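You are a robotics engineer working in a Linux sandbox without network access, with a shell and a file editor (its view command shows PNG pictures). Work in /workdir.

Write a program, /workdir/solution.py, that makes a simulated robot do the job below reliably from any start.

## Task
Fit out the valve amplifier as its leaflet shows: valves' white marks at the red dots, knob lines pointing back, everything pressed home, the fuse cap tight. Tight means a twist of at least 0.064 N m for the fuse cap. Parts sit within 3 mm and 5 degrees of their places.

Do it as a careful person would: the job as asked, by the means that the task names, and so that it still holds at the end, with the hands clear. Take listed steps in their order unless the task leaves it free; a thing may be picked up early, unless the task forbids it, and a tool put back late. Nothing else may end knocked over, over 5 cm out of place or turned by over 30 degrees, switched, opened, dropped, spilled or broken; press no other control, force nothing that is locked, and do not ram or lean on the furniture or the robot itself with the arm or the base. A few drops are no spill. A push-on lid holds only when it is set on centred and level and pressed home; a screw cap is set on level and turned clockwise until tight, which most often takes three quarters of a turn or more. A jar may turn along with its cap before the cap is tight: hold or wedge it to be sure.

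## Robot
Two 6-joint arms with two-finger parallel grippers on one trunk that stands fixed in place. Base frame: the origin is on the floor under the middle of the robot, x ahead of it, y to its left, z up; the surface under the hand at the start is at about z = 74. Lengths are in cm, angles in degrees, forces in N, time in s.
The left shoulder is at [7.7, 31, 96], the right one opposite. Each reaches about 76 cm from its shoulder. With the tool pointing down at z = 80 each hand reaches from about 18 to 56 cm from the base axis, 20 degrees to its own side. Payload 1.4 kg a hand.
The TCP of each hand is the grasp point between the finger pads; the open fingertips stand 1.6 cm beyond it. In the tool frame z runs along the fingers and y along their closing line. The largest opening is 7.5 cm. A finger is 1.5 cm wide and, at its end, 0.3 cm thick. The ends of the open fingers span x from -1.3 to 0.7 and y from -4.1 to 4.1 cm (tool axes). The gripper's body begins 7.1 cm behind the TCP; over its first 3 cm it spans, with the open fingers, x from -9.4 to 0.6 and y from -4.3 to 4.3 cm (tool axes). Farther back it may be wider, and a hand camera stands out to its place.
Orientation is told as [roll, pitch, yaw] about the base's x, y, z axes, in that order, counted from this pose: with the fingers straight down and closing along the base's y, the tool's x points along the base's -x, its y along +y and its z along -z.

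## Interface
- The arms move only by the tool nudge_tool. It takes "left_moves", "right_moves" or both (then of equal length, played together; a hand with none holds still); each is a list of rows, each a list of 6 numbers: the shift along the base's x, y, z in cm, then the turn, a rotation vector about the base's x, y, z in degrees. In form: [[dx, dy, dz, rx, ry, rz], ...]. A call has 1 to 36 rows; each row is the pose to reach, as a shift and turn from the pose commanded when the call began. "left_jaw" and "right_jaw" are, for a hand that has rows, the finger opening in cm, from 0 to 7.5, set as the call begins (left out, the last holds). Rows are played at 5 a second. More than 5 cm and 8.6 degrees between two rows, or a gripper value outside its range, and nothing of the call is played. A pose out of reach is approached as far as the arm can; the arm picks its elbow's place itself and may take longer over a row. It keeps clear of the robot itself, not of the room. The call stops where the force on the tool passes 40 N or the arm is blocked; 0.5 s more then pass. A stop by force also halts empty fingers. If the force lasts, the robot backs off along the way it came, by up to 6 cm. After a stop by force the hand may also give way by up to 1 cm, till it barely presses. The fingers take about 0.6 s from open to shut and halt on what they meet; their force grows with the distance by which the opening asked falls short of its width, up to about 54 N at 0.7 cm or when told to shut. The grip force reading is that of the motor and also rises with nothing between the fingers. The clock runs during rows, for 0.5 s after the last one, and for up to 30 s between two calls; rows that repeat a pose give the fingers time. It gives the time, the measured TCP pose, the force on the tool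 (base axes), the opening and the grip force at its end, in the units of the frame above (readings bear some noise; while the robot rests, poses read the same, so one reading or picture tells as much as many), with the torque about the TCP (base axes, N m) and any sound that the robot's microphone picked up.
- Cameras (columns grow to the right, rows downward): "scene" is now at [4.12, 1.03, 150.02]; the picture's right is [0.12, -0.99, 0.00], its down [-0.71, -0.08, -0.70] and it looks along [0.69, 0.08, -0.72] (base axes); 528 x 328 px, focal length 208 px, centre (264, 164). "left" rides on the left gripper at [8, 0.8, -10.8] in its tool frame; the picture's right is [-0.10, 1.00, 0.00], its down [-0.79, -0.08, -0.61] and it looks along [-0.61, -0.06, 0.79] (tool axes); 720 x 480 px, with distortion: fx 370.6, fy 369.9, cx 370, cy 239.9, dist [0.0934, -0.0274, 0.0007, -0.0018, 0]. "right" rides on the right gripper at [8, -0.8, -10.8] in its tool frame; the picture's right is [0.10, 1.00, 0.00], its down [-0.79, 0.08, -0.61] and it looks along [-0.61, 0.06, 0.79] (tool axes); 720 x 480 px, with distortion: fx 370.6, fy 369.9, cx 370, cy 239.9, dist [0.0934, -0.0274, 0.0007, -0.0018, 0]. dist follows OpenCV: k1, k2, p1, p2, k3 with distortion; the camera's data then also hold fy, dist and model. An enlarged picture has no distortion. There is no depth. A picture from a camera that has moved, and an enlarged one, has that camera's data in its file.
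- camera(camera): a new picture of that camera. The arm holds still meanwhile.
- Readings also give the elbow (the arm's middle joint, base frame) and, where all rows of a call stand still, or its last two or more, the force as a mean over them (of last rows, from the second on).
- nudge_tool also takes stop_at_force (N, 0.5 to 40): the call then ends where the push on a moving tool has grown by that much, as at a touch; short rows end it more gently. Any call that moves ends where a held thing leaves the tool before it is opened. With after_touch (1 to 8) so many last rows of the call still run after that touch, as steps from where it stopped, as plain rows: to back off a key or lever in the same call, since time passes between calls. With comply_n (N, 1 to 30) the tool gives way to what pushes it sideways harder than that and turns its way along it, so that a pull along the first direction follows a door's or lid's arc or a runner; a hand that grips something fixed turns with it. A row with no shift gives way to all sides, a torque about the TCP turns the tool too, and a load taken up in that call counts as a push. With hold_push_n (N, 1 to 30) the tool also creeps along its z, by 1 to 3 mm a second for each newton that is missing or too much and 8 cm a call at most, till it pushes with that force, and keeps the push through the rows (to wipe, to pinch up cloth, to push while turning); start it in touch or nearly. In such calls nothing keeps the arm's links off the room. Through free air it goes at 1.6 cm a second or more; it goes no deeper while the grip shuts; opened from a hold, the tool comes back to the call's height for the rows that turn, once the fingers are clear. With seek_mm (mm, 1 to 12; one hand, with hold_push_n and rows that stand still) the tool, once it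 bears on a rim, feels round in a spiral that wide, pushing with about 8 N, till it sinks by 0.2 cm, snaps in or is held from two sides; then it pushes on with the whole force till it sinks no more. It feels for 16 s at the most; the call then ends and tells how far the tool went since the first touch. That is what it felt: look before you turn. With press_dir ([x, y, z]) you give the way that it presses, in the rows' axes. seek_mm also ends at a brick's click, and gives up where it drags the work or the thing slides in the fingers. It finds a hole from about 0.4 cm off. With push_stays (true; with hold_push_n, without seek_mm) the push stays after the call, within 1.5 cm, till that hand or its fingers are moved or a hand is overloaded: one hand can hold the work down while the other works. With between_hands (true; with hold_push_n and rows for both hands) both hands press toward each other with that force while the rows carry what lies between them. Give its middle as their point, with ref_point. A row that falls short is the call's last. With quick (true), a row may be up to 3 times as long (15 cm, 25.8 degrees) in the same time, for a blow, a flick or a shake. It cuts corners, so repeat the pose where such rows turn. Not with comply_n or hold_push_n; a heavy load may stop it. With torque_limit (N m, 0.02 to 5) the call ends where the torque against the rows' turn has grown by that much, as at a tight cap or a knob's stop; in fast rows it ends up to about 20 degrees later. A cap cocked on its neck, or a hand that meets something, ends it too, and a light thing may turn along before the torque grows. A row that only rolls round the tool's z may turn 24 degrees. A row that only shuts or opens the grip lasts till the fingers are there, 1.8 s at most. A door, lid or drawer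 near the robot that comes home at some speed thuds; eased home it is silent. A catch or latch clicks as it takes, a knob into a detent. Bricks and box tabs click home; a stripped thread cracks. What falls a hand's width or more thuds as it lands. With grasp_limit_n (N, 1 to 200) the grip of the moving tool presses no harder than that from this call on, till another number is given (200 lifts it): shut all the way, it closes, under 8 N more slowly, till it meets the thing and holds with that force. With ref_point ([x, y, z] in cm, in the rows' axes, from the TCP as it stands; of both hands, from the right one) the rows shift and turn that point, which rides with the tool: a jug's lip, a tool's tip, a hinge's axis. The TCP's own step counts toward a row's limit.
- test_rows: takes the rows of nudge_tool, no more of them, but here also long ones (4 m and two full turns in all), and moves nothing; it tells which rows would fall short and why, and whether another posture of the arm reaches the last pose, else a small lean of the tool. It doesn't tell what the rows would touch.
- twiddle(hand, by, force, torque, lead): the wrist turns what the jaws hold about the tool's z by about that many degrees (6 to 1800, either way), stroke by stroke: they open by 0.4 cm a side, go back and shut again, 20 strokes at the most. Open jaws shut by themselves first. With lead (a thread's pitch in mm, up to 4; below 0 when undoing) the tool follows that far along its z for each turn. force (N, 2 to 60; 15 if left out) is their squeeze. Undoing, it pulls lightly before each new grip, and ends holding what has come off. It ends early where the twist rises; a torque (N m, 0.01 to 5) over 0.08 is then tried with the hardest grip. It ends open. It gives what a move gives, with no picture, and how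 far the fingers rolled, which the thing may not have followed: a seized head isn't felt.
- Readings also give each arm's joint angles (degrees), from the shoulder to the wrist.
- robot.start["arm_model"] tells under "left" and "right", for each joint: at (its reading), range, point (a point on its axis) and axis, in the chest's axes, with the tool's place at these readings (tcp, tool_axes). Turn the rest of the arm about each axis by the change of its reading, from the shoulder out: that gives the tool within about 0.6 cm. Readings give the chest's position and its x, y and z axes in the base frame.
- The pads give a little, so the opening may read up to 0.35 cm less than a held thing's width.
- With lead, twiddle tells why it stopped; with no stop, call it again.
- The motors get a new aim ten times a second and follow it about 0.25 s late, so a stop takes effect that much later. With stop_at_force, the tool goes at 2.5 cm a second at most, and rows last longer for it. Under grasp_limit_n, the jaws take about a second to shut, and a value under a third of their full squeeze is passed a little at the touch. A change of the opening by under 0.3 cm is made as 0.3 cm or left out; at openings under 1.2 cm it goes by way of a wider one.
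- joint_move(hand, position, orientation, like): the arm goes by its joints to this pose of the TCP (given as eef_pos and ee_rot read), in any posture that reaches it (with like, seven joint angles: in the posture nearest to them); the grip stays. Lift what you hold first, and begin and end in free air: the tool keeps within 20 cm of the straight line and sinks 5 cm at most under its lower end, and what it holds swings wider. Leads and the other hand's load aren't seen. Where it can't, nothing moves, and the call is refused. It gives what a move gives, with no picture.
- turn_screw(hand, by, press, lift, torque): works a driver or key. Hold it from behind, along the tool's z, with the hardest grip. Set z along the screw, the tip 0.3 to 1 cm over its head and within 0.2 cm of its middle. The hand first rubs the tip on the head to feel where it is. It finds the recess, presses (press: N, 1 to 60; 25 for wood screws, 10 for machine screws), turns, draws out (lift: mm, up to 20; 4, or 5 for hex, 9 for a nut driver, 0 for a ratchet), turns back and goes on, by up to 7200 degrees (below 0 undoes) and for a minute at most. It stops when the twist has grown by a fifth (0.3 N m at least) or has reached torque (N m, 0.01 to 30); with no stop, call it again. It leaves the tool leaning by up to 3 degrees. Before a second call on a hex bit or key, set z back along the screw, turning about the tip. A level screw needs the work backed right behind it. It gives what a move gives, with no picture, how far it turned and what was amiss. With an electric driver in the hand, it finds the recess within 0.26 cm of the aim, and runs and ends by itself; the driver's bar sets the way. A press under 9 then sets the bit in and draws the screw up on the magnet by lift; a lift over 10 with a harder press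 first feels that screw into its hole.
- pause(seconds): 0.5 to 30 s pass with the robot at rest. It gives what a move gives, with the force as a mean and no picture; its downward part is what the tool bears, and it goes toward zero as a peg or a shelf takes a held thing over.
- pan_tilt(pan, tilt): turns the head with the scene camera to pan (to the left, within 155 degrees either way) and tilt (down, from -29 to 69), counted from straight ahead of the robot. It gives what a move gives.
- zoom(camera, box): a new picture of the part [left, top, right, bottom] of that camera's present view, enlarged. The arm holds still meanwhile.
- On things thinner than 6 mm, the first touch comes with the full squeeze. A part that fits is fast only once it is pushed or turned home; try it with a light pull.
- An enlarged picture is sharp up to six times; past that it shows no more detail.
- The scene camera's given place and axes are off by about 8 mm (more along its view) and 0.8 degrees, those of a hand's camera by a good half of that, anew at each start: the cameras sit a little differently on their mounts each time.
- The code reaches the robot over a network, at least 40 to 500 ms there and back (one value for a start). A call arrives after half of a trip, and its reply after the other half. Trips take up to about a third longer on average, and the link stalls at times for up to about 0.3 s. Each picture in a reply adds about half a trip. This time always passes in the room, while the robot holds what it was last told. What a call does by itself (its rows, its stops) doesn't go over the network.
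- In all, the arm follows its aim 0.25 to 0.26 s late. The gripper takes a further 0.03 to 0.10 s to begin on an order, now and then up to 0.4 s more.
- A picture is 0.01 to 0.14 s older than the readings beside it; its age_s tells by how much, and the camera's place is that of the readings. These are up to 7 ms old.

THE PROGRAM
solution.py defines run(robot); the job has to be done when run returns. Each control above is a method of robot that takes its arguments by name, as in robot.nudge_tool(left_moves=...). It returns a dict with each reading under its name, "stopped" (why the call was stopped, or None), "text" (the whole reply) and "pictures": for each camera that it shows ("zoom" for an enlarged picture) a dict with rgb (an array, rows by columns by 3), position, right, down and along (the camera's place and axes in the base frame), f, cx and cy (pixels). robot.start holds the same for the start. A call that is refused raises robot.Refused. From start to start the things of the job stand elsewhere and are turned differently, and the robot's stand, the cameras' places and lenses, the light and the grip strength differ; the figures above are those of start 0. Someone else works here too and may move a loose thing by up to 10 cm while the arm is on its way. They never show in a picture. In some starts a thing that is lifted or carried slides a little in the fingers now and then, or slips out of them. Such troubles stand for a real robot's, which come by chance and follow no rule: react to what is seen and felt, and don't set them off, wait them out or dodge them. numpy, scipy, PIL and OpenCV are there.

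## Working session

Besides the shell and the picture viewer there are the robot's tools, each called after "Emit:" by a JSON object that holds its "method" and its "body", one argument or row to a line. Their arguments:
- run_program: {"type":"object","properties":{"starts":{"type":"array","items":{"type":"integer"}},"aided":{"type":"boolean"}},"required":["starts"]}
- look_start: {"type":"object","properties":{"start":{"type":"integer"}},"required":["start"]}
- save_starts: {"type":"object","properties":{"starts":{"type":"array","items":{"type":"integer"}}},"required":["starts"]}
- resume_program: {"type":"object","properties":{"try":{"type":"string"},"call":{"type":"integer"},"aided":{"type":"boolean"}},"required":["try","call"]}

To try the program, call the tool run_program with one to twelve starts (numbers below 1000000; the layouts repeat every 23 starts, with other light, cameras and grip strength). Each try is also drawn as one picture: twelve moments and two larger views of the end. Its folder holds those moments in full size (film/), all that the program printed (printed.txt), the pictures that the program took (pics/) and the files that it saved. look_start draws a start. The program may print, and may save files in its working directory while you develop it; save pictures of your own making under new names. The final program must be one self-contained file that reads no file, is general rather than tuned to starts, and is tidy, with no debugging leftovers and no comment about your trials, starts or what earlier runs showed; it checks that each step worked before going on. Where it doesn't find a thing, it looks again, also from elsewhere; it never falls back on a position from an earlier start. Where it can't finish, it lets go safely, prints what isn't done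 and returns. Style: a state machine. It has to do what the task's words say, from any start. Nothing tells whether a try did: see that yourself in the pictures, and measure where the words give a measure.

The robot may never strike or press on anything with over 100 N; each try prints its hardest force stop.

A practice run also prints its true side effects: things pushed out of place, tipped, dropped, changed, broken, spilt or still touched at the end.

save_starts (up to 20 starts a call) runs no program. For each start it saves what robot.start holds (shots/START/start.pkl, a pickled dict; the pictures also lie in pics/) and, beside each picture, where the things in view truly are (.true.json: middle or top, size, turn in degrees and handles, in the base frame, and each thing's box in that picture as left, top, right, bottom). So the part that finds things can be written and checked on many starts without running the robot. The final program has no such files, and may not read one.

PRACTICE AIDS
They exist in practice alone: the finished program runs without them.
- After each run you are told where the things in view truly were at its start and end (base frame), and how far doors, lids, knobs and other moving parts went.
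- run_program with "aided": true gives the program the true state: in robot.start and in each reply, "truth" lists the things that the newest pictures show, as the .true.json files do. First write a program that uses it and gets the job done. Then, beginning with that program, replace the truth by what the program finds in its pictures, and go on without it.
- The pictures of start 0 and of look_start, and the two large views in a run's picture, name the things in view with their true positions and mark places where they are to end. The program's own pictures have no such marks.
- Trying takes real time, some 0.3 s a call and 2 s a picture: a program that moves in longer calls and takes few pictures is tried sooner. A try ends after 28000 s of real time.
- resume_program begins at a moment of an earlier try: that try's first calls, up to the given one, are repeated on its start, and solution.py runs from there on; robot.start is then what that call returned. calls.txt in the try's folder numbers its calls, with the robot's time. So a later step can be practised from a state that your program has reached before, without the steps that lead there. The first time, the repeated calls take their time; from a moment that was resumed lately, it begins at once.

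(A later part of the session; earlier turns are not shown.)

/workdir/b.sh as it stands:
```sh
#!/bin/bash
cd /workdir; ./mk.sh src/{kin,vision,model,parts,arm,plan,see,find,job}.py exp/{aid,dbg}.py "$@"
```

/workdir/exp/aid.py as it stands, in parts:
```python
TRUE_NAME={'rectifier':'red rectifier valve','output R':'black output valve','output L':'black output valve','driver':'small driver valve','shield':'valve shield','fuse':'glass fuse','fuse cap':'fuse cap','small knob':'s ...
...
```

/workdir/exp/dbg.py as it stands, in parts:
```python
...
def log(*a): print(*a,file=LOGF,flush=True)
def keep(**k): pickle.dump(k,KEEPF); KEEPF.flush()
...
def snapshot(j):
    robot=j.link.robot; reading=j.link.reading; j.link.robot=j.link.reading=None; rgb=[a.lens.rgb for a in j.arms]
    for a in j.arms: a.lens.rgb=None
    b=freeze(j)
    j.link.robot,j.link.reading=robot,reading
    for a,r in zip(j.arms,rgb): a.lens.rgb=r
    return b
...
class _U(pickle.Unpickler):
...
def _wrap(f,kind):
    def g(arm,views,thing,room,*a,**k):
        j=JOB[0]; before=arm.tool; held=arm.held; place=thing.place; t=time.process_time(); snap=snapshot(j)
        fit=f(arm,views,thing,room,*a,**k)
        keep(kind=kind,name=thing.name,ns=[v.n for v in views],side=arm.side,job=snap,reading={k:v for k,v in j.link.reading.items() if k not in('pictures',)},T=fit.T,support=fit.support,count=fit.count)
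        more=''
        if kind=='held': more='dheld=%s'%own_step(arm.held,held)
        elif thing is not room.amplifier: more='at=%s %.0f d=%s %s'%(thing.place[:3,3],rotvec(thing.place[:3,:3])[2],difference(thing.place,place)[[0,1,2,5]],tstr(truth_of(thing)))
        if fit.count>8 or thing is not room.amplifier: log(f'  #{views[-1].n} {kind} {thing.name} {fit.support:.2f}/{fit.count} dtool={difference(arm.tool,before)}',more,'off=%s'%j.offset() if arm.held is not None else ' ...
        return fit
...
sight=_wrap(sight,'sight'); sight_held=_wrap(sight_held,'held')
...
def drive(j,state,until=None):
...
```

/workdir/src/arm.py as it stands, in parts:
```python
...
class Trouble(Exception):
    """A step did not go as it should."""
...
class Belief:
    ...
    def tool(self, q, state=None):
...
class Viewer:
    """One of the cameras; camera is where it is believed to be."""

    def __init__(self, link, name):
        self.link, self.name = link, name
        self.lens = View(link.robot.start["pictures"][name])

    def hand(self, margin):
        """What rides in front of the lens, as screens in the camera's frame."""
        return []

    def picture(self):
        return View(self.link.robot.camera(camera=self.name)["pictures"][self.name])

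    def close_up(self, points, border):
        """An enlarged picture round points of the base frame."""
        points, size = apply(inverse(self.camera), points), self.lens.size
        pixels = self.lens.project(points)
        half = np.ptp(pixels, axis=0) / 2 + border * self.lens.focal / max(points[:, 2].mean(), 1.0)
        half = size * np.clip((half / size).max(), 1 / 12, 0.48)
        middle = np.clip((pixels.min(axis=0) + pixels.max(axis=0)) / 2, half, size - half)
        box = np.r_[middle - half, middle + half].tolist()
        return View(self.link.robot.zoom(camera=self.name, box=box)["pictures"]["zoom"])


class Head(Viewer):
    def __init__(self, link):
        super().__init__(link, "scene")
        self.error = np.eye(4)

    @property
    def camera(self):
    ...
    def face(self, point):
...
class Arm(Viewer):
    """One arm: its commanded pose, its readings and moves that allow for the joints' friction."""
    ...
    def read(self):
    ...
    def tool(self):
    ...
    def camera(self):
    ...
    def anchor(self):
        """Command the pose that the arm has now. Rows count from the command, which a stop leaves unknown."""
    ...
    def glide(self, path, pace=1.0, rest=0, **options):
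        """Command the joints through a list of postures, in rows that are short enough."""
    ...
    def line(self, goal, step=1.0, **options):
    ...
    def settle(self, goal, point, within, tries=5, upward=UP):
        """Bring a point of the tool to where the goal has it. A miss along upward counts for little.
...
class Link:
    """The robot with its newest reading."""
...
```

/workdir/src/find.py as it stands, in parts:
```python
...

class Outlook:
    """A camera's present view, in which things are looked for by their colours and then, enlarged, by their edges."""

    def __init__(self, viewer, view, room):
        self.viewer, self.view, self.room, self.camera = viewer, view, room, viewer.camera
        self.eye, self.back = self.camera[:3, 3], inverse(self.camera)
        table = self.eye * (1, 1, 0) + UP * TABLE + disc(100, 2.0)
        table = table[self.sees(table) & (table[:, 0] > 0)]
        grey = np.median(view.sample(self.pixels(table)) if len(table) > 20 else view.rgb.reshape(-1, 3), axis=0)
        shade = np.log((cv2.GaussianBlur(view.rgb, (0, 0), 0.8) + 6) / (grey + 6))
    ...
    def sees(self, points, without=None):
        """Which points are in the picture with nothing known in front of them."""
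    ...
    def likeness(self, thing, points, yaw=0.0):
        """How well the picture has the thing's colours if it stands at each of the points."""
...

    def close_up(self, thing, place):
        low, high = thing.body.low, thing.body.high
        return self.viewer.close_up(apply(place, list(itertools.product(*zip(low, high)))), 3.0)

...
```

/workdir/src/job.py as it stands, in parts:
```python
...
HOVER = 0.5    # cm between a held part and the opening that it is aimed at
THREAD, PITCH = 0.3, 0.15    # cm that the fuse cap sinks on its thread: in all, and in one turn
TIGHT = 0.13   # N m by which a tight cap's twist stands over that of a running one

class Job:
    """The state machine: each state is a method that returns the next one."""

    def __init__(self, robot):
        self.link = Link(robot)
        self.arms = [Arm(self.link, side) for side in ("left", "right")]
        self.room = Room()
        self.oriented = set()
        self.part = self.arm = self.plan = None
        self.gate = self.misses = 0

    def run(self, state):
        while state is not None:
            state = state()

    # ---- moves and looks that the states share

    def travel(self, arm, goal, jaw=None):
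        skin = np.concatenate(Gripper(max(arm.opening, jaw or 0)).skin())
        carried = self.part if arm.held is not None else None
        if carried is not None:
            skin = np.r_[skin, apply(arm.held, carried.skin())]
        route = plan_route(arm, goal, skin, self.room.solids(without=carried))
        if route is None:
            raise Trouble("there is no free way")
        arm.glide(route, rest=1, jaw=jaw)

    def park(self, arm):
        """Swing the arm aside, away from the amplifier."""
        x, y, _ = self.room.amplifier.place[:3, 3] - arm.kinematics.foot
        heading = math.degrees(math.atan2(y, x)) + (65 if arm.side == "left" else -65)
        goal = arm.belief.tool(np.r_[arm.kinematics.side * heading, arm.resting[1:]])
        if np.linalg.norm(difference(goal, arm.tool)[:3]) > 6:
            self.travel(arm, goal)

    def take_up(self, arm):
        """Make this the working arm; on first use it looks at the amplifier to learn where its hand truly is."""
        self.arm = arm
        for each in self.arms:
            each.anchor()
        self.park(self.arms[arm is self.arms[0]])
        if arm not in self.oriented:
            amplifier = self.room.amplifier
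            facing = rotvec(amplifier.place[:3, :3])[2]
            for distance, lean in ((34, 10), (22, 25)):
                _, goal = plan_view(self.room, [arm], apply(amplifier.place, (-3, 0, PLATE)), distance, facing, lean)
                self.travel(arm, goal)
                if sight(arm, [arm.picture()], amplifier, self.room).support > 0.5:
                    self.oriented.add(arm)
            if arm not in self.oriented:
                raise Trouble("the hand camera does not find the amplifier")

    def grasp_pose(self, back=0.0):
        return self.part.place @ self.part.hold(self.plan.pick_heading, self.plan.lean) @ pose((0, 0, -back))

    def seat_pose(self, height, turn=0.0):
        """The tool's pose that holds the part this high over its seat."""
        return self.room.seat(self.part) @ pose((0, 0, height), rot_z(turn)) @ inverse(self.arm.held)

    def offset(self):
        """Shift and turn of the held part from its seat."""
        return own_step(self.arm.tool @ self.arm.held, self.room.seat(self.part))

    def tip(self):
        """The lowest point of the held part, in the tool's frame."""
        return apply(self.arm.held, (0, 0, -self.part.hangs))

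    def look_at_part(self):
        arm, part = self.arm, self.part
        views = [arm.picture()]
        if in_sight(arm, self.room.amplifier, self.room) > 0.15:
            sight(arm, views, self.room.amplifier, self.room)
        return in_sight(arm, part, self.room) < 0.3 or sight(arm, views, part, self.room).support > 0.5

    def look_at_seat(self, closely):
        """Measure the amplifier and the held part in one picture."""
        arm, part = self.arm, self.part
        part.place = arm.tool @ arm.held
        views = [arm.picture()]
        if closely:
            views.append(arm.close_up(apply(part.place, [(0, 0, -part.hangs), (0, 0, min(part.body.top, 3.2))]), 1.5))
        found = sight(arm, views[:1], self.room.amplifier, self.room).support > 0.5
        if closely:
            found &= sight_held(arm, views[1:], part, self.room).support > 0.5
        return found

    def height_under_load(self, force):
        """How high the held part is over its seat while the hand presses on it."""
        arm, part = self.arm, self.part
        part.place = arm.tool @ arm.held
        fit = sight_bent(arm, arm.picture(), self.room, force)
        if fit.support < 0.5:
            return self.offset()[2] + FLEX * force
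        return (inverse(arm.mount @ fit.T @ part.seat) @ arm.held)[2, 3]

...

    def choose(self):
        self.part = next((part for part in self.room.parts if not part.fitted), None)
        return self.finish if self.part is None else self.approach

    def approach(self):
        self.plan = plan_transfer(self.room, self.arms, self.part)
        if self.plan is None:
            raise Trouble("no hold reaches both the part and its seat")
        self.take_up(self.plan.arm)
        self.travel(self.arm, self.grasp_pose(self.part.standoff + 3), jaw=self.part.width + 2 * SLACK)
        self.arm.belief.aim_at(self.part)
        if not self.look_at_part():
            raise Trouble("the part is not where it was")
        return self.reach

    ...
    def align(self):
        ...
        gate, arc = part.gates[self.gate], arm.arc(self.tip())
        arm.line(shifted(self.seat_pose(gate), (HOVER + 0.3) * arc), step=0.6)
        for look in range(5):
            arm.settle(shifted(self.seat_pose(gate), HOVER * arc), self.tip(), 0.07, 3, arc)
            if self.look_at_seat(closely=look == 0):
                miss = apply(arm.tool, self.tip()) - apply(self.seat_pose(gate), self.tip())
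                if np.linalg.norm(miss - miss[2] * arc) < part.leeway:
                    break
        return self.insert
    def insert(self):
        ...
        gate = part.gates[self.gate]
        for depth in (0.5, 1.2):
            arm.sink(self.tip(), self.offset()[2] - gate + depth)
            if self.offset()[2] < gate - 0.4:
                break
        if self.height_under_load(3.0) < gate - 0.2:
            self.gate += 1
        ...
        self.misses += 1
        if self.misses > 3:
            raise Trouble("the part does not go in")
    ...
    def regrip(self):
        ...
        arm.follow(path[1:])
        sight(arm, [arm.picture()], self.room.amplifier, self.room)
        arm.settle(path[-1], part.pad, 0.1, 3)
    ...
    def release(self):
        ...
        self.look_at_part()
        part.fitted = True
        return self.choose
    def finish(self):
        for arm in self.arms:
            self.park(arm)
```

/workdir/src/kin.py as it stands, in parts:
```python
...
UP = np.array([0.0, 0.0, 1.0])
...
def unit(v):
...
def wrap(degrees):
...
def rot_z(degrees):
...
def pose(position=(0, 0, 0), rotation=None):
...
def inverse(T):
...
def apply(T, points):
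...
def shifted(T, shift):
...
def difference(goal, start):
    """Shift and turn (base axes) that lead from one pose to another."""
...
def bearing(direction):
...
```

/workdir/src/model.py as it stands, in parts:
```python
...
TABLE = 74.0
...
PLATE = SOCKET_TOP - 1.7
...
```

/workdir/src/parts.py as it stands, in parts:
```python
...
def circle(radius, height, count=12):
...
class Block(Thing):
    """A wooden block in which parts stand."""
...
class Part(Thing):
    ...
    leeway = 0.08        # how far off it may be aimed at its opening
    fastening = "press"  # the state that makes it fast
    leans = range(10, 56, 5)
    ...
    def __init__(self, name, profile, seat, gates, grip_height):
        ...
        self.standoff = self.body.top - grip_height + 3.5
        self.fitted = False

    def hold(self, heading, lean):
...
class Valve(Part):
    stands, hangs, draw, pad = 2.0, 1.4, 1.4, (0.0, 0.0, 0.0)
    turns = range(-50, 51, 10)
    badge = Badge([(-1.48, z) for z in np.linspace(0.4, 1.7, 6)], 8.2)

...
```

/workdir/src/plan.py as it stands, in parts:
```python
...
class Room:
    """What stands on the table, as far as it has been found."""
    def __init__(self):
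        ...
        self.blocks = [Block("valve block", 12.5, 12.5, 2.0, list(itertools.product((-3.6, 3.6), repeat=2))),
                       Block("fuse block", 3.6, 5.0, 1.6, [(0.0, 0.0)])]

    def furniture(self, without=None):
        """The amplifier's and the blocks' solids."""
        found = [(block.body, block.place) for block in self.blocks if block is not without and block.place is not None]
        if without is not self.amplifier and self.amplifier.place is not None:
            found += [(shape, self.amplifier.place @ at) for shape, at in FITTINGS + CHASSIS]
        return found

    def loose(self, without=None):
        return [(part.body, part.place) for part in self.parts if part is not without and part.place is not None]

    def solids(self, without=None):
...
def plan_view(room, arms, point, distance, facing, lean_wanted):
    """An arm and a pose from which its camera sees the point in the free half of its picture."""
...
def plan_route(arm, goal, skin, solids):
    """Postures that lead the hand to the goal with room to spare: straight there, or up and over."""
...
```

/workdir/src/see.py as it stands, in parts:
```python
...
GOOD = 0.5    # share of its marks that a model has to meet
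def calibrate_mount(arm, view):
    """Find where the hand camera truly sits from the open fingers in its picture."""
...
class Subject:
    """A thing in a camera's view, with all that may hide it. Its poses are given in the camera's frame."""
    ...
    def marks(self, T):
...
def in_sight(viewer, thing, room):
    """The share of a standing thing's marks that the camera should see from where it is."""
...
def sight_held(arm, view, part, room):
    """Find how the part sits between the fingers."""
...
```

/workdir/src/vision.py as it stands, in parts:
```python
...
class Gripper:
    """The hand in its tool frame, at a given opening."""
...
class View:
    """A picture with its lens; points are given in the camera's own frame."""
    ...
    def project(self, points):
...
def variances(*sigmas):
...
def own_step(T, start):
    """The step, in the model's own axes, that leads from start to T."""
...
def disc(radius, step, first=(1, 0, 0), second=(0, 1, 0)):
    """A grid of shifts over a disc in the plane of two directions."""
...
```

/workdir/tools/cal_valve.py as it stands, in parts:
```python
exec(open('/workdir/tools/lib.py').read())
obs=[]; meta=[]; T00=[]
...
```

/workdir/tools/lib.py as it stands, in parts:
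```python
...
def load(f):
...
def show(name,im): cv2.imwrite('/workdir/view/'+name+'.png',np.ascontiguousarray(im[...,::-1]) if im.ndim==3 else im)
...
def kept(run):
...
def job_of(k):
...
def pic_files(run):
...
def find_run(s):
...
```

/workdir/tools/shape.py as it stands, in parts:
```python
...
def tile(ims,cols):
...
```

```bash
cd /workdir && python3 - <<'E'
p='/workdir/src/find.py'; s=open(p).read()
s=s.replace('''class Outlook:
''','''class Finding:
    """Where a fit puts a thing that stands upright at a known height, and how sure that is."""

    def __init__(self, fit, turn, camera, height):
        found, eye = camera @ fit.T, camera[:3, 3]
        ray = found[:3, 3] - eye
        self.place = pose(eye + ray * (height - eye[2]) / ray[2], rot_z(bearing(found[:3, 0]) + (turn or 0.0)))
        self.fit, self.turn_seen, self.likeness = fit, turn is not None, 0.0


class Outlook:
''')
a=s.index('    def close_up(self, thing, place):')
s=s[:a]+'''    def close_up(self, thing, places):
        corners = list(itertools.product(*zip(thing.body.low, thing.body.high)))
        return self.viewer.close_up(np.concatenate([apply(place, corners) for place in places]), 3.0)

    def measure(self, thing, guess, view, doubt):
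        subject = Subject(thing, self.back @ guess, self.viewer, self.room)
        fit = subject.fit(view, variances(doubt, doubt, max(0.3 * doubt, self.viewer.doubt), 0.7, 0.7, 6.0))
        finding = Finding(fit, subject.turn(view, fit), self.camera, guess[2, 3])
        if thing.swatches:
            finding.likeness = self.likeness(thing, finding.place[None, :3, 3], bearing(finding.place[:3, 0]))[0]
        return finding

    def find(self, thing, around, radius):
        """The best finding of a thing that stands on the table, or None."""
        findings = []
        for guess in self.guesses(thing, around, radius):
            finding = self.measure(thing, guess, self.close_up(thing, [guess]), 1.3 * thing.grain)
            if finding.fit.support > GOOD and finding.likeness > 0.3:
                findings.append(finding)
                if finding.fit.support > 0.7:
                    break
        return max(findings, key=lambda finding: finding.fit.support, default=None)

    def fill(self, block, parts):
        """Tell which of the parts stands in which hole of the block, and how it is turned."""
        holes = [block.place @ pose((x, y, parts[0].stands)) for x, y in block.holes]
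        view = self.close_up(parts[0], holes)
        findings = [[self.measure(part, hole, view, 0.12) for hole in holes] for part in parts]
        order = max(itertools.permutations(range(len(holes)), len(parts)),
                    key=lambda order: math.fsum(row[k].fit.support + row[k].likeness for row, k in zip(findings, order)))
        for part, k in zip(parts, order):
            part.place = holes[k]
        for part in parts:
            finding = self.measure(part, part.place, view, 0.12)
            part.place[:3, :3], part.turn_seen = finding.place[:3, :3], finding.turn_seen
'''
open(p,'w').write(s)

p='/workdir/src/arm.py'; s=open(p).read()
s=s.replace('''where it is believed to be."""

''','''where it is believed to be."""
    doubt = 0.4    # cm by which its height over the table may be off

''')
s=s.replace('''        self.error = np.eye(4)
''','''        self.error, self.doubt = np.eye(4), 1.0
''')
open(p,'w').write(s)

p='/workdir/src/plan.py'; s=open(p).read()
s=s.replace('''                       Block("fuse block", 3.6, 5.0, 1.6, [(0.0, 0.0)])]
''','''                       Block("fuse block", 3.6, 5.0, 1.6, [(0.0, 0.0)])]
        for part in self.parts:
            part.holder = {Valve: self.blocks[0], Fuse: self.blocks[1]}.get(type(part))

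    def riders(self, thing):
        """The parts that stand in a block, or that are fitted to the amplifier."""
        return [part for part in self.parts if part.holder is thing]

    def standing(self):
        """The things that stand on the table itself and matter to what is left to do."""
        return self.blocks + self.riders(None)
''')
open(p,'w').write(s)
p='/workdir/src/parts.py'; s=open(p).read()
s=s.replace("        self.fitted = False\n","        self.holder = None\n")
s=s.replace('''    fastening = "press"''','''    probes = (0.5, 1.2)  # how far beyond that opening the hand is sent to try it
    fastening = "press"''')
s=s.replace('''    turns = range(-50, 51, 10)
''','''    turns, probes = range(-50, 51, 10), (0.5, 1.2, 2.0)
''')
open(p,'w').write(s)

p='/workdir/src/job.py'; s=open(p).read()
a=s.index('class Job:'); b=s.index('    def grasp_pose(')
s=s[:a]+'''class Job:
    """The state machine: each state is a method that returns the next one."""

    def __init__(self, robot):
        self.link = Link(robot)
        self.head, self.arms = Head(self.link), [Arm(self.link, side) for side in ("left", "right")]
        self.room = Room()
        self.oriented = set()
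        self.part = self.arm = self.plan = None
        self.gate = self.misses = self.setbacks = 0

    def run(self, state):
        while state is not None:
            state = state()

    # ---- moves and looks that the states share

    def travel(self, arm, goal, jaw=None):
        skin = np.concatenate(Gripper(max(arm.opening, jaw or 0)).skin())
        carried = self.part if arm.held is not None else None
        if carried is not None:
            skin = np.r_[skin, apply(arm.held, carried.skin())]
        route = plan_route(arm, goal, skin, self.room.solids(without=carried))
        if route is None:
            raise Trouble("there is no free way")
        arm.glide(route, rest=1, jaw=jaw)

    def park(self, arm, work):
        """Swing the arm aside, away from the place of work."""
        heading = bearing(work[:3, 3] - arm.kinematics.foot) + (65 if arm.side == "left" else -65)
        goal = arm.belief.tool(np.r_[arm.kinematics.side * np.clip(heading, -120, 120), arm.resting[1:]])
        if np.linalg.norm(difference(goal, arm.tool)[:3]) > 6:
            self.travel(arm, goal)

    def overlook(self, work):
        """The head's view of a place of work, with the arms out of the way."""
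        for arm in self.arms:
            self.park(arm, work)
        self.head.face(work[:3, 3])
        return Outlook(self.head, self.head.lens, self.room)

    def take_up(self, arm):
        """Make this the working arm; on first use it looks at the amplifier to learn where its hand truly is."""
        self.arm, amplifier = arm, self.room.amplifier
        for each in self.arms:
            each.anchor()
        self.park(self.arms[arm is self.arms[0]], amplifier.place)
        seen = 2 * (arm in self.oriented)
        for distance, lean, turn in ((34, 10, 0), (22, 25, 0), (28, 15, 30), (28, 15, -30)):
            if seen < 2:
                _, goal = plan_view(self.room, [arm], apply(amplifier.place, (-3, 0, PLATE)), distance,
                                    bearing(amplifier.place[:3, 0]) + turn, lean)
                if goal is not None:
                    self.travel(arm, goal, jaw=7.5)
                    seen += sight(arm, arm.picture(), amplifier, self.room).support > GOOD
        if not seen:
            raise Trouble("the hand camera does not find the amplifier")
        self.oriented.add(arm)

    def look_for(self, outlook, things):
        """Note the places of those things that an outlook shows, and of the parts that stand in them."""
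        for thing in things:
            riders = {part: part.place for part in self.room.riders(thing)}
            for part in riders:
                part.place = None
            finding = outlook.find(thing, self.room.amplifier.place, RANGE)
            if finding is None:
                for part, place in riders.items():
                    part.place = place
                continue
            thing.place, thing.turn_seen = finding.place, finding.turn_seen
            if riders:
                outlook.fill(thing, list(riders))

'''+s[b:]
s=s.replace('''THREAD, PITCH''','''RANGE = 50.0   # cm round the amplifier within which things are looked for
THREAD, PITCH''',1)
a=s.index('    def look_at_part('); b=s.index('    def height_under_load(')
s=s[:a]+'''    def look_at_part(self):
        arm, part, view = self.arm, self.part, self.arm.picture()
        if in_sight(arm, self.room.amplifier, self.room) > 0.15:
            sight(arm, view, self.room.amplifier, self.room)
        return in_sight(arm, part, self.room) < 0.3 or sight(arm, view, part, self.room).support > GOOD

    def look_at_seat(self, closely):
        """Measure the amplifier, and in an enlarged picture the held part too."""
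        arm, part = self.arm, self.part
        part.place = arm.tool @ arm.held
        foot = apply(part.place, [(0, 0, -part.hangs), (0, 0, min(part.body.top, 3.2))])
        close_up = arm.close_up(foot, 1.5) if closely else None
        found = sight(arm, arm.picture(), self.room.amplifier, self.room).support > GOOD
        if closely:
            found &= sight_held(arm, close_up, part, self.room).support > GOOD
        return found

'''+s[b:]
s=s.replace("if fit.support < 0.5:","if fit.support < GOOD:")
a=s.index('    def choose(self):'); b=s.index('    def approach(self):')
s=s[:a]+'''    def prepare(self):
        for arm in self.arms:
            if not calibrate_mount(arm, arm.lens):
                calibrate_mount(arm, arm.picture())
        return self.find_amplifier

    def find_amplifier(self):
        amplifier, ahead = self.room.amplifier, self.link.reading["head pan, tilt"][0]
        for pan in (0, 25, -25, 60, -60, 0):
            work = pose(rotation=rot_z(ahead + pan)) @ pose((54, 0, TABLE))
            guesses = self.overlook(work).guesses(amplifier, work, RANGE)
            finding = self.overlook(guesses[0]).find(amplifier, guesses[0], 20) if guesses else None
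            if finding is not None:
                amplifier.place = finding.place
                self.head.error, self.head.doubt = inverse(self.head.lens.pose) @ finding.place @ inverse(finding.fit.T), 0.2
                return self.survey
        raise Trouble("the amplifier is not to be seen")

    def survey(self):
        """Look the table over with the head."""
        outlook, amplifier = self.overlook(self.room.amplifier.place), self.room.amplifier
        self.look_for(outlook, self.room.standing())
        self.cells = apply(amplifier.place, [cell for cell in disc(RANGE - 10, 4.0, UP * 0 + (1, 0, 0)) + UP if cell[0] < 18])
        self.unseen = np.where(outlook.sees(self.cells), 0.2, 1.0) * (amplifier.body.distance(apply(inverse(amplifier.place), self.cells)) > 1)
        self.unseen *= np.exp(-(np.linalg.norm(self.cells - amplifier.place[:3, 3], axis=1) / 35) ** 2)
        self.looks = 0
        return self.search

    def search(self):
        """Look for what is still missing with a hand camera, each time where least has been seen."""
        missing = [thing for thing in self.room.standing() if thing.place is None]
        if not missing or self.looks > 9:
            return self.choose
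        self.looks += 1
        nearness = np.exp(-np.square(self.cells[:, None] - self.cells).sum(axis=2) / 10.0 ** 2)
        best = int((nearness @ self.unseen).argmax())
        self.unseen *= 1 - 0.5 * nearness[best]
        arm, goal = plan_view(self.room, self.arms, self.cells[best], 30, bearing(self.room.amplifier.place[:3, 0]), 0)
        if arm is not None:
            self.take_up(arm)
            self.travel(arm, goal, jaw=7.5)
            view = arm.picture()
            if in_sight(arm, self.room.amplifier, self.room) > 0.15:
                sight(arm, view, self.room.amplifier, self.room)
            outlook = Outlook(arm, view, self.room)
            self.look_for(outlook, missing)
            self.unseen[outlook.sees(self.cells)] *= 0.15
        return self.search

    def choose(self):
        self.part = next((part for part in self.room.parts if part.holder is not self.room.amplifier), None)
        return self.finish if self.part is None else self.approach

'''+s[b:]
s=s.replace("sight(arm, [arm.picture()], self.room.amplifier","sight(arm, arm.picture(), self.room.amplifier")
s=s.replace("part.fitted = True","part.holder = self.room.amplifier").replace("            self.park(arm)\n","            self.park(arm, self.room.amplifier.place)\n")
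s=s.replace('''        arm.line(shifted(self.seat_pose(gate), (HOVER + 0.3) * arc), step=0.6)
        for look in range(5):
            arm.settle(shifted(self.seat_pose(gate), HOVER * arc), self.tip(), 0.07, 3, arc)
            if self.look_at_seat(closely=look == 0):
                miss = apply(arm.tool, self.tip()) - apply(self.seat_pose(gate), self.tip())
''','''        aside = OUTWARD[self.misses] * unit((part.place[:3, 3] - arm.kinematics.foot) * (1, 1, 0))
        arm.line(shifted(self.seat_pose(gate), aside + (HOVER + 0.3) * arc), step=0.6)
        for look in range(5):
            arm.settle(shifted(self.seat_pose(gate), aside + HOVER * arc), self.tip(), 0.07, 3, arc)
            if self.look_at_seat(closely=look == 0):
                miss = apply(arm.tool, self.tip()) - apply(self.seat_pose(gate), self.tip()) - aside
''')
s=s.replace('''        for depth in (0.5, 1.2):
''','''        for depth in part.probes:
''').replace("if self.height_under_load(3.0) < gate - 0.2:","if self.height_under_load(2.5 * depth) < gate - 0.2:")
s=s.replace("if self.misses > 3:","if self.misses == len(OUTWARD):")
s=s.replace('''THREAD, PITCH''','''OUTWARD = (-0.04, -0.15, 0.05, -0.25, -0.08, 0.12)    # cm by which the tries at an opening are aimed away from the arm
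THREAD, PITCH''',1)
open(p,'w').write(s)

p='/workdir/exp/dbg.py'; s=open(p).read()
s=s.replace("rgb=[a.lens.rgb for a in j.arms]\n    for a in j.arms: a.lens.rgb=None","rgb=[a.lens.rgb for a in j.arms+[j.head]]\n    for a in j.arms+[j.head]: a.lens.rgb=None").replace("zip(j.arms,rgb)","zip(j.arms+[j.head],rgb)")
s=s.replace("def g(arm,views,thing,room,*a,**k):","def g(arm,view,thing,room,*a,**k):\n        views=[view]").replace("fit=f(arm,views,thing","fit=f(arm,view,thing")
s+='''
SEEN={}
def note_truth(r):
    for t in r.get('truth') or []:
        if JOB[0] and JOB[0].part is None: SEEN[(t['name'],tuple(t['centre']))]=t
_pic=Viewer.picture
def pic(s):
    r=s.link.robot.camera(camera=s.name); note_truth(r); return View(r['pictures'][s.name])
Viewer.picture=pic
_oinit=Outlook.__init__
def oinit(s,viewer,view,room):
    _oinit(s,viewer,view,room); keep(kind='outlook',name=viewer.name,n=view.n,job=snapshot(JOB[0]),reading={k:v for k,v in JOB[0].link.reading.items() if k!='pictures'}); log(f'  #{view.n} outlook {viewer.name} eye={s.eye}')
Outlook.__init__=oinit
_meas=Outlook.measure
def meas(s,thing,guess,view,doubt):
    t=time.process_time(); f=_meas(s,thing,guess,view,doubt)
    keep(kind='measure',name=thing.name,n=view.n,o=s.view.n,viewer=s.viewer.name,guess=guess,doubt=doubt,T=f.fit.T,support=f.fit.support,count=f.fit.count,place=f.place,likeness=f.likeness,job=snapshot(JOB[0]))
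    log(f'  #{view.n} measure {thing.name} guess={guess[:2,3]} -> {f.place[:2,3]} {bearing(f.place[:3,0]):.0f}{"*" if f.turn_seen else ""} s={f.fit.support:.2f}/{f.fit.count} like={f.likeness:.2f} {time.process_time()-t:.1f}s')
    return f
Outlook.measure=meas
def compare(j):
    room=j.room; T=list(SEEN.values()); keep(kind='truth',truth=T)
    a=[t for t in T if t['name']=='valve amplifier']
    if not a or room.amplifier.place is None: return
    A=pose((*a[0]['centre'][:2],74),rot_z(a[0]['yaw']+90))@pose((-.2,.1,0)); W=A@inverse(room.amplifier.place)
    log('CMP amp',own_step(room.amplifier.place,A)[[0,1,5]])
    for th in room.blocks+room.parts:
        c=[t for t in T if t['name']==TRUE_NAME.get(th.name,th.name)]
        if th.place is None: log('CMP',th.name,'MISSING',[t['centre'] for t in c]); continue
        P=W@th.place
        if not c: log('CMP',th.name,'no truth',P[:2,3]); continue
        t=min(c,key=lambda t:np.linalg.norm(P[:2,3]-t['centre'][:2]))
        log('CMP',th.name,P[:2,3]-t['centre'][:2],('%.0f%s'%(wrap(bearing(P[:3,0])-t['yaw']-90),'' if th.turn_seen or th.angular else '?')) if th.badge or th.angular else '')
'''
open(p,'w').write(s)
E
cat > exp/v1.py <<'E'
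def run(robot):
    j=Job(robot); JOB[0]=j; j.verbose=False; note_truth(robot.start)
    drive(j,j.prepare,lambda j,s:s.__name__=='choose')
    compare(j)
E
sed -i 's/disc(RANGE - 10, 4.0, UP \* 0 + (1, 0, 0))/disc(RANGE - 10, 4.0)/' src/job.py
./b.sh exp/v1.py && echo ok
```

```text
ok
```

Emit:
{"method": "run_program", "body": {
  "starts": [2,10],
  "aided": true
}}

```text
start 2: the program ran to its end; ended at 35 s after 30 calls; force stops 0; side effects: none; picture: runs/028_start2/film.png
truly, at the start (base frame, cm): small driver valve middle [46.5, -26.2, 79.0], turned -31.0 degrees; black output valve middle [44.8, -19.2, 79.9], turned -46.0 degrees; black output valve middle [53.5, -24.4, 79.9], turned -116.0 degrees; red rectifier valve middle [51.8, -17.4, 79.6], turned -96.0 degrees; valve shield middle [63.8, 21.8, 78.8], turned -102.0 degrees; fuse cap middle [37.4, 20.3, 75.1], turned -62.0 degrees; large knob middle [49.3, 20.7, 74.9], turned -29.0 degrees; small knob middle [56.8, -34.0, 74.9], turned -163.0 degrees; black key middle [48.2, 34.0, 75.3], turned -89.0 degrees; white f key middle [50.7, 39.0, 74.8], turned -91.0 degrees; white high c key middle [50.7, 44.4, 74.8], turned -91.0 degrees; white d key middle [50.7, 49.8, 74.8], turned -92.0 degrees; white a key middle [50.7, 55.2, 74.8], turned -92.0 degrees; black key middle [60.0, 34.0, 75.3], turned -88.0 degrees; fuse block middle [56.9, 21.5, 74.8], turned -117.0 degrees; valve block middle [49.1, -21.8, 75.0], turned -76.0 degrees
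truly, at the end (base frame, cm): glass fuse middle [56.9, 21.5, 76.0], turned -117.0 degrees; black output valve middle [44.8, -19.2, 79.9], turned -46.0 degrees; black output valve middle [53.5, -24.4, 79.9], turned -116.0 degrees; red rectifier valve middle [51.8, -17.4, 79.6], turned -96.0 degrees; valve shield middle [63.8, 21.8, 78.8], turned -102.0 degrees; fuse cap middle [37.4, 20.3, 75.1], turned -62.0 degrees; large knob middle [49.3, 20.7, 74.9], turned -29.0 degrees; valve amplifier middle [54.0, 2.0, 79.7], turned -90.0 degrees; valve block middle [49.1, -21.8, 75.0], turned -76.0 degrees; amplifier leaflet middle [79.8, -3.2, 87.3], turned -88.0 degrees; fuse block middle [56.9, 21.5, 74.8], turned -117.0 degrees; white d key middle [50.7, 49.8, 74.8], turned -92.0 degrees; white high c key middle [50.7, 44.4, 74.8], turned -91.0 degrees; white a key middle [50.7, 55.2, 74.8], turned -92.0 degrees; white f key middle [50.7, 39.0, 74.8], turned -91.0 degrees; black key middle [48.2, 34.0, 75.3], turned -89.0 degrees

start 10: the program ran to its end; ended at 43 s after 39 calls; force stops 0; side effects: none; picture: runs/028_start10/film.png
truly, at the start (base frame, cm): small driver valve middle [61.1, 22.0, 79.0], turned -11.0 degrees; black output valve middle [57.0, 28.0, 79.9], turned -26.0 degrees; black output valve middle [67.0, 26.1, 79.9], turned -96.0 degrees; red rectifier valve middle [63.0, 32.0, 79.6], turned -76.0 degrees; valve shield middle [33.9, 60.6, 78.8], turned -31.0 degrees; small knob middle [46.2, 9.8, 74.9], turned -61.0 degrees; valve amplifier middle [36.8, 39.6, 79.7], turned -45.0 degrees; fuse block middle [28.0, 55.9, 74.8], turned -26.0 degrees; black key middle [10.0, 58.1, 75.3], turned -44.0 degrees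; valve block middle [62.0, 27.0, 75.0], turned -56.0 degrees; amplifier leaflet middle [62.6, 54.4, 87.3], turned -44.0 degrees; white f key middle [8.3, 63.4, 74.8], turned -46.0 degrees
truly, at the end (base frame, cm): glass fuse middle [28.0, 55.9, 76.0], turned -26.0 degrees; small driver valve middle [61.1, 22.0, 79.0], turned -11.0 degrees; black output valve middle [57.0, 28.0, 79.9], turned -26.0 degrees; black output valve middle [67.0, 26.1, 79.9], turned -96.0 degrees; red rectifier valve middle [63.0, 32.0, 79.6], turned -76.0 degrees; valve shield middle [33.9, 60.6, 78.8], turned -31.0 degrees; small knob middle [46.2, 9.8, 74.9], turned -61.0 degrees; valve amplifier middle [36.8, 39.6, 79.7], turned -45.0 degrees; fuse block middle [28.0, 55.9, 74.8], turned -26.0 degrees; amplifier leaflet middle [62.6, 54.4, 87.3], turned -44.0 degrees; black key middle [18.4, 66.5, 75.3], turned -43.0 degrees; black key middle [10.0, 58.1, 75.3], turned -44.0 degrees; valve block middle [62.0, 27.0, 75.0], turned -56.0 degrees; white f key middle [8.3, 63.4, 74.8], turned -46.0 degrees; white high c key middle [4.5, 67.2, 74.8], turned -46.0 degrees
```

```bash
cd /workdir && cat runs/028_start2/log.txt | cut -c1-170; grep -v "measure \(rect\|output\|driver\)" runs/028_start10/log.txt | cut -c1-170
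```

```text
[0] prepare None t=0 cpu=0 
[0] find_amplifier None t=0 cpu=1 
  #4 outlook scene eye=[  3.29   1.38 148.27]
  #6 outlook scene eye=[  3.48   0.09 148.35]
  #7 measure amplifier guess=[55.41  0.7 ] -> [55.14  0.52] -0 s=0.93/379 like=0.95 0.0s
[7] survey None t=7 cpu=2 
  #9 outlook scene eye=[  3.01  -0.28 149.76]
  #10 measure valve block guess=[ 49.85 -23.27] -> [ 50.39 -23.25] 14 s=0.91/129 like=0.81 0.3s
  #11 measure rectifier guess=[ 47.76 -27.61] -> [ 47.78 -27.64] 21 s=0.53/382 like=0.00 0.2s
  #11 measure rectifier guess=[ 46.04 -20.62] -> [ 46.05 -20.65] 43* s=0.72/382 like=0.00 0.2s
  #11 measure rectifier guess=[ 54.75 -25.88] -> [ 54.81 -25.94] -27* s=0.58/383 like=0.00 0.2s
  #11 measure rectifier guess=[ 53.03 -18.89] -> [ 53.08 -18.93] -6* s=0.69/382 like=0.53 0.2s
  #11 measure output R guess=[ 47.76 -27.61] -> [ 47.78 -27.65] 22 s=0.52/392 like=0.69 0.2s
  #11 measure output R guess=[ 46.04 -20.62] -> [ 46.05 -20.65] 43* s=0.80/392 like=0.85 0.1s
  #11 measure output R guess=[ 54.75 -25.88] -> [ 54.81 -25.94] -27* s=0.67/393 like=0.71 0.2s
  #11 measure output R guess=[ 53.03 -18.89] -> [ 53.07 -18.94] -6* s=0.68/392 like=-0.09 0.2s
  #11 measure output L guess=[ 47.76 -27.61] -> [ 47.78 -27.65] 22 s=0.52/392 like=0.69 0.2s
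  #11 measure output L guess=[ 46.04 -20.62] -> [ 46.05 -20.65] 43* s=0.80/392 like=0.85 0.1s
  #11 measure output L guess=[ 54.75 -25.88] -> [ 54.81 -25.94] -27* s=0.67/393 like=0.71 0.2s
  #11 measure output L guess=[ 53.03 -18.89] -> [ 53.07 -18.94] -6* s=0.68/392 like=-0.09 0.2s
  #11 measure driver guess=[ 47.76 -27.61] -> [ 47.77 -27.65] 22 s=0.77/385 like=0.32 0.0s
  #11 measure driver guess=[ 46.04 -20.62] -> [ 46.05 -20.65] 43* s=0.62/385 like=0.00 0.2s
  #11 measure driver guess=[ 54.75 -25.88] -> [ 54.82 -25.95] -27* s=0.50/386 like=0.00 0.2s
  #11 measure driver guess=[ 53.03 -18.89] -> [ 53.06 -18.94] -6* s=0.55/384 like=0.00 0.2s
  #11 measure rectifier guess=[ 53.03 -18.89] -> [ 53.08 -18.93] -6* s=0.69/382 like=0.53 0.2s
  #11 measure output R guess=[ 46.04 -20.62] -> [ 46.05 -20.65] 43* s=0.80/392 like=0.85 0.1s
  #11 measure output L guess=[ 54.75 -25.88] -> [ 54.81 -25.94] -27* s=0.67/393 like=0.71 0.2s
  #11 measure driver guess=[ 47.76 -27.61] -> [ 47.77 -27.65] 22 s=0.77/385 like=0.32 0.0s
  #12 measure fuse block guess=[57.74 20.02] -> [58.36 20.02] -27 s=0.98/166 like=0.97 0.2s
  #13 measure fuse guess=[58.36 20.02] -> [58.33 20.03] -27 s=0.80/133 like=0.00 0.0s
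  #13 measure fuse guess=[58.36 20.02] -> [58.33 20.03] -27 s=0.80/133 like=0.00 0.0s
  #14 measure shield guess=[47.04 -7.58] -> [47.56 -8.8 ] -0 s=0.24/182 like=-0.19 0.1s
  #15 measure shield guess=[ 68.94 -15.08] -> [ 68.83 -13.66] -0 s=0.22/210 like=0.05 0.1s
  #16 measure shield guess=[34.44 16.42] -> [35.59 15.88] -0 s=0.09/213 like=-0.22 0.1s
  #17 measure shield guess=[ 68.94 -12.98] -> [ 68.79 -11.47] -0 s=0.30/167 like=-0.16 0.1s
  #18 measure fuse cap guess=[58.44 32.32] -> [58.14 32.34] -0 s=0.41/108 like=0.89 0.1s
  #19 measure fuse cap guess=[38.34 18.52] -> [38.81 18.86] -0 s=0.96/107 like=0.85 0.1s
  #20 measure small knob guess=[ 57.84 -35.18] -> [ 58.08 -35.5 ] -73* s=0.79/206 like=0.98 0.0s
  #21 measure large knob guess=[50.34 19.12] -> [50.67 19.21] 60* s=0.77/283 like=0.99 0.0s
[21] search None t=10 cpu=8 
  #25 sight amplifier 0.97/373 dtool=[ 0.95 -1.42 -0.18 -0.05 -0.58 -0.55]   0.6s
  #27 sight amplifier 0.91/327 dtool=[-0.05  0.03 -0.07  0.07  0.11  0.27]   0.1s
  #29 sight amplifier 0.74/115 dtool=[-0.01  0.24  0.05  0.19 -0.16  0.14]   0.3s
  #29 outlook right eye=[44.65 -6.2  94.21]
  #30 measure shield guess=[65.04 20.62] -> [65.27 20.4 ] -0 s=0.83/161 like=1.00 0.0s
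[30] search None t=33 cpu=10 
[30] choose None t=33 cpu=10 
CMP amp [ 1.34 -1.58 -0.16]
CMP valve block [0.02 0.11] 0
CMP fuse block [0.06 0.1 ] -0
CMP rectifier [-0.06  0.08] -0
CMP output R [-0.04  0.14] -1
CMP output L [-0.01  0.09] -0
CMP driver [0.   0.15] -37?
CMP shield [0.08 0.21] 
CMP fuse [0.06 0.1 ] 
CMP fuse cap [0.01 0.1 ] 
CMP small knob [0.04 0.09] -0
CMP large knob [-0.02  0.07] -1
[0] prepare None t=0 cpu=0 
[0] find_amplifier None t=0 cpu=1 
  #3 outlook scene eye=[  0.31   5.97 148.61]
  #5 outlook scene eye=[  1.08   5.13 148.53]
  #6 measure amplifier guess=[37.2  39.27] -> [36.23 39.11] 45 s=0.95/379 like=0.94 0.5s
[6] survey None t=8 cpu=2 
  #8 outlook scene eye=[  1.21   5.75 146.5 ]
  #9 measure valve block guess=[60.9  25.89] -> [61.55 26.57] 34 s=0.92/129 like=0.65 0.3s
  #11 measure fuse block guess=[27.13 55.04] -> [27.6  55.56] 64 s=0.99/163 like=0.85 0.2s
  #12 measure fuse guess=[27.6  55.56] -> [27.61 55.54] 64 s=0.83/133 like=0.00 0.0s
  #12 measure fuse guess=[27.6  55.56] -> [27.61 55.54] 64 s=0.83/133 like=0.00 0.0s
  #13 measure shield guess=[36.23 27.71] -> [37.46 27.31] 45 s=0.26/182 like=-0.17 0.1s
  #14 measure shield guess=[57.53 20.51] -> [58.79 21.73] 45 s=0.34/211 like=-0.41 0.1s
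  #15 measure shield guess=[74.93 51.11] -> [74.01 52.07] 45 s=0.41/213 like=-0.15 0.1s
  #16 measure shield guess=[50.63 25.31] -> [51.77 26.49] 45 s=0.25/213 like=0.16 0.1s
  #17 measure fuse cap guess=[54.53 60.41] -> [54.52 59.54] 45 s=0.68/107 like=0.76 0.1s
  #18 measure fuse cap guess=[ 5.33 66.11] -> [ 5.11 64.57] 45 s=0.29/107 like=0.15 0.1s
  #19 measure fuse cap guess=[ 2.03 70.91] -> [ 2.06 71.44] 45 s=0.34/108 like=0.51 0.1s
  #20 measure fuse cap guess=[19.13 67.01] -> [20.46 67.78] 45 s=0.26/107 like=0.50 0.1s
  #21 measure small knob guess=[45.23  9.41] -> [45.7   9.42] 29* s=0.90/210 like=0.98 0.1s
[21] search None t=10 cpu=9 
  #25 sight amplifier 0.94/377 dtool=[-0.6  -0.38  0.17 -0.06 -1.49 -2.17]   0.6s
  #27 sight amplifier 0.93/362 dtool=[-0.28 -0.08 -0.01  0.03 -0.05  0.  ]   0.1s
  #29 outlook left eye=[ 22.31  36.92 103.4 ]
  #30 measure shield guess=[14.33 46.61] -> [14.33 46.89] 45 s=0.16/183 like=0.80 0.2s
  #31 measure shield guess=[15.53 42.11] -> [13.96 41.64] 45 s=0.14/182 like=-0.33 0.2s
  #32 measure shield guess=[11.63 49.61] -> [12.69 50.8 ] 45 s=0.12/157 like=0.42 0.2s
  #33 measure shield guess=[17.33 19.31] -> [17.69 17.7 ] 45 s=0.07/212 like=-0.43 0.2s
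  #34 measure large knob guess=[17.33 33.41] -> [17.84 33.67] 85* s=0.77/283 like=0.57 0.2s
[34] search None t=34 cpu=12 
  #38 outlook left eye=[ 29.79  40.09 100.18]
  #39 measure shield guess=[33.83 60.41] -> [33.73 60.68] 45 s=0.82/212 like=1.00 0.0s
[39] search None t=42 cpu=12 
[39] choose None t=42 cpu=12 
CMP amp [-0.55 -0.04 -0.19]
CMP valve block [-0.04  0.07] 0
CMP fuse block [-0.09  0.05] -0
CMP rectifier [-0.09  0.08] -19
CMP output R [-0.04  0.03] -0
CMP output L [-0.04  0.02] -1
CMP driver [-0.1   0.07] -1
CMP shield [0.12 0.49] 
CMP fuse [-0.09  0.05] 
CMP fuse cap [43.22  8.42] 
CMP small knob [-0.04  0.07] 0
CMP large knob [-0.38  0.03] 0
```

```bash
cd /workdir && cat > tools/meas.py <<'E'
exec(open('/workdir/tools/lib.py').read())
# usage: meas.py run[:start] n... : draws the last measurement of each thing in these pictures
ims=[]
for a in sys.argv[1:]:
    if ':' in a: run=find_run(a); K=kept(run); F=pic_files(run); continue
    n=int(a); last={k['name']:k for k in K if k['kind']=='measure' and k['n']==n}; v=View(load(F[n])); im=(255*(v.rgb/255)**.75).astype(np.uint8); im=cv2.resize(im,None,fx=2,fy=2,interpolation=cv2.INTER_CUBIC); allp=[]
    for k in last.values():
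        j=job_of(k); th=[t for t in [j.room.amplifier]+j.room.parts+j.room.blocks if t.name==k['name']][0]
        T=k['T']@pose(rotation=rot_z(bearing(k['place'][:3,0])-bearing(((j.head.camera if k['viewer']=='scene' else k['guess']@inverse(k['T']))@k['T'])[:3,0]))) if k['viewer']=='scene' else k['T']
        m=th.marks(inverse(T)[:3,3],[]); P=v.project(apply(T,m.points))*2+.5; allp+=list(P)
        if 'raw' not in os.environ:
            for p in P[::3]: cv2.circle(im,tuple(np.round(p).astype(int)),0,(0,255,0),-1)
    allp=np.array(allp); lo=np.maximum(allp.min(0)-60,0).astype(int); hi=(allp.max(0)+60).astype(int); im=im[lo[1]:hi[1],lo[0]:hi[0]]
    s=min(520/im.shape[1],520/im.shape[0]); im=cv2.resize(im,None,fx=s,fy=s,interpolation=cv2.INTER_AREA); o=np.zeros((520,520,3),np.uint8); o[:im.shape[0],:im.shape[1]]=im[:520,:520]
    cv2.putText(o,'%s %d %s'%(run[5:],n,' '.join('%.2f'%k['support'] for k in last.values())),(3,14),0,.5,(255,255,0),1); ims.append(o)
show('a',tile(ims,min(3,len(ims))))
E
grep "measure rect" runs/028_start10/log.txt | tail -2; raw=1 python3 tools/meas.py 028:2 11 028:10 10 17
```

```text
  #10 measure rectifier guess=[62.53 31.57] -> [62.62 31.57] 13* s=0.75/383 like=0.24 0.0s
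  #10 measure rectifier guess=[62.53 31.57] -> [62.62 31.56] -5* s=0.83/233 like=0.22 0.0s
```

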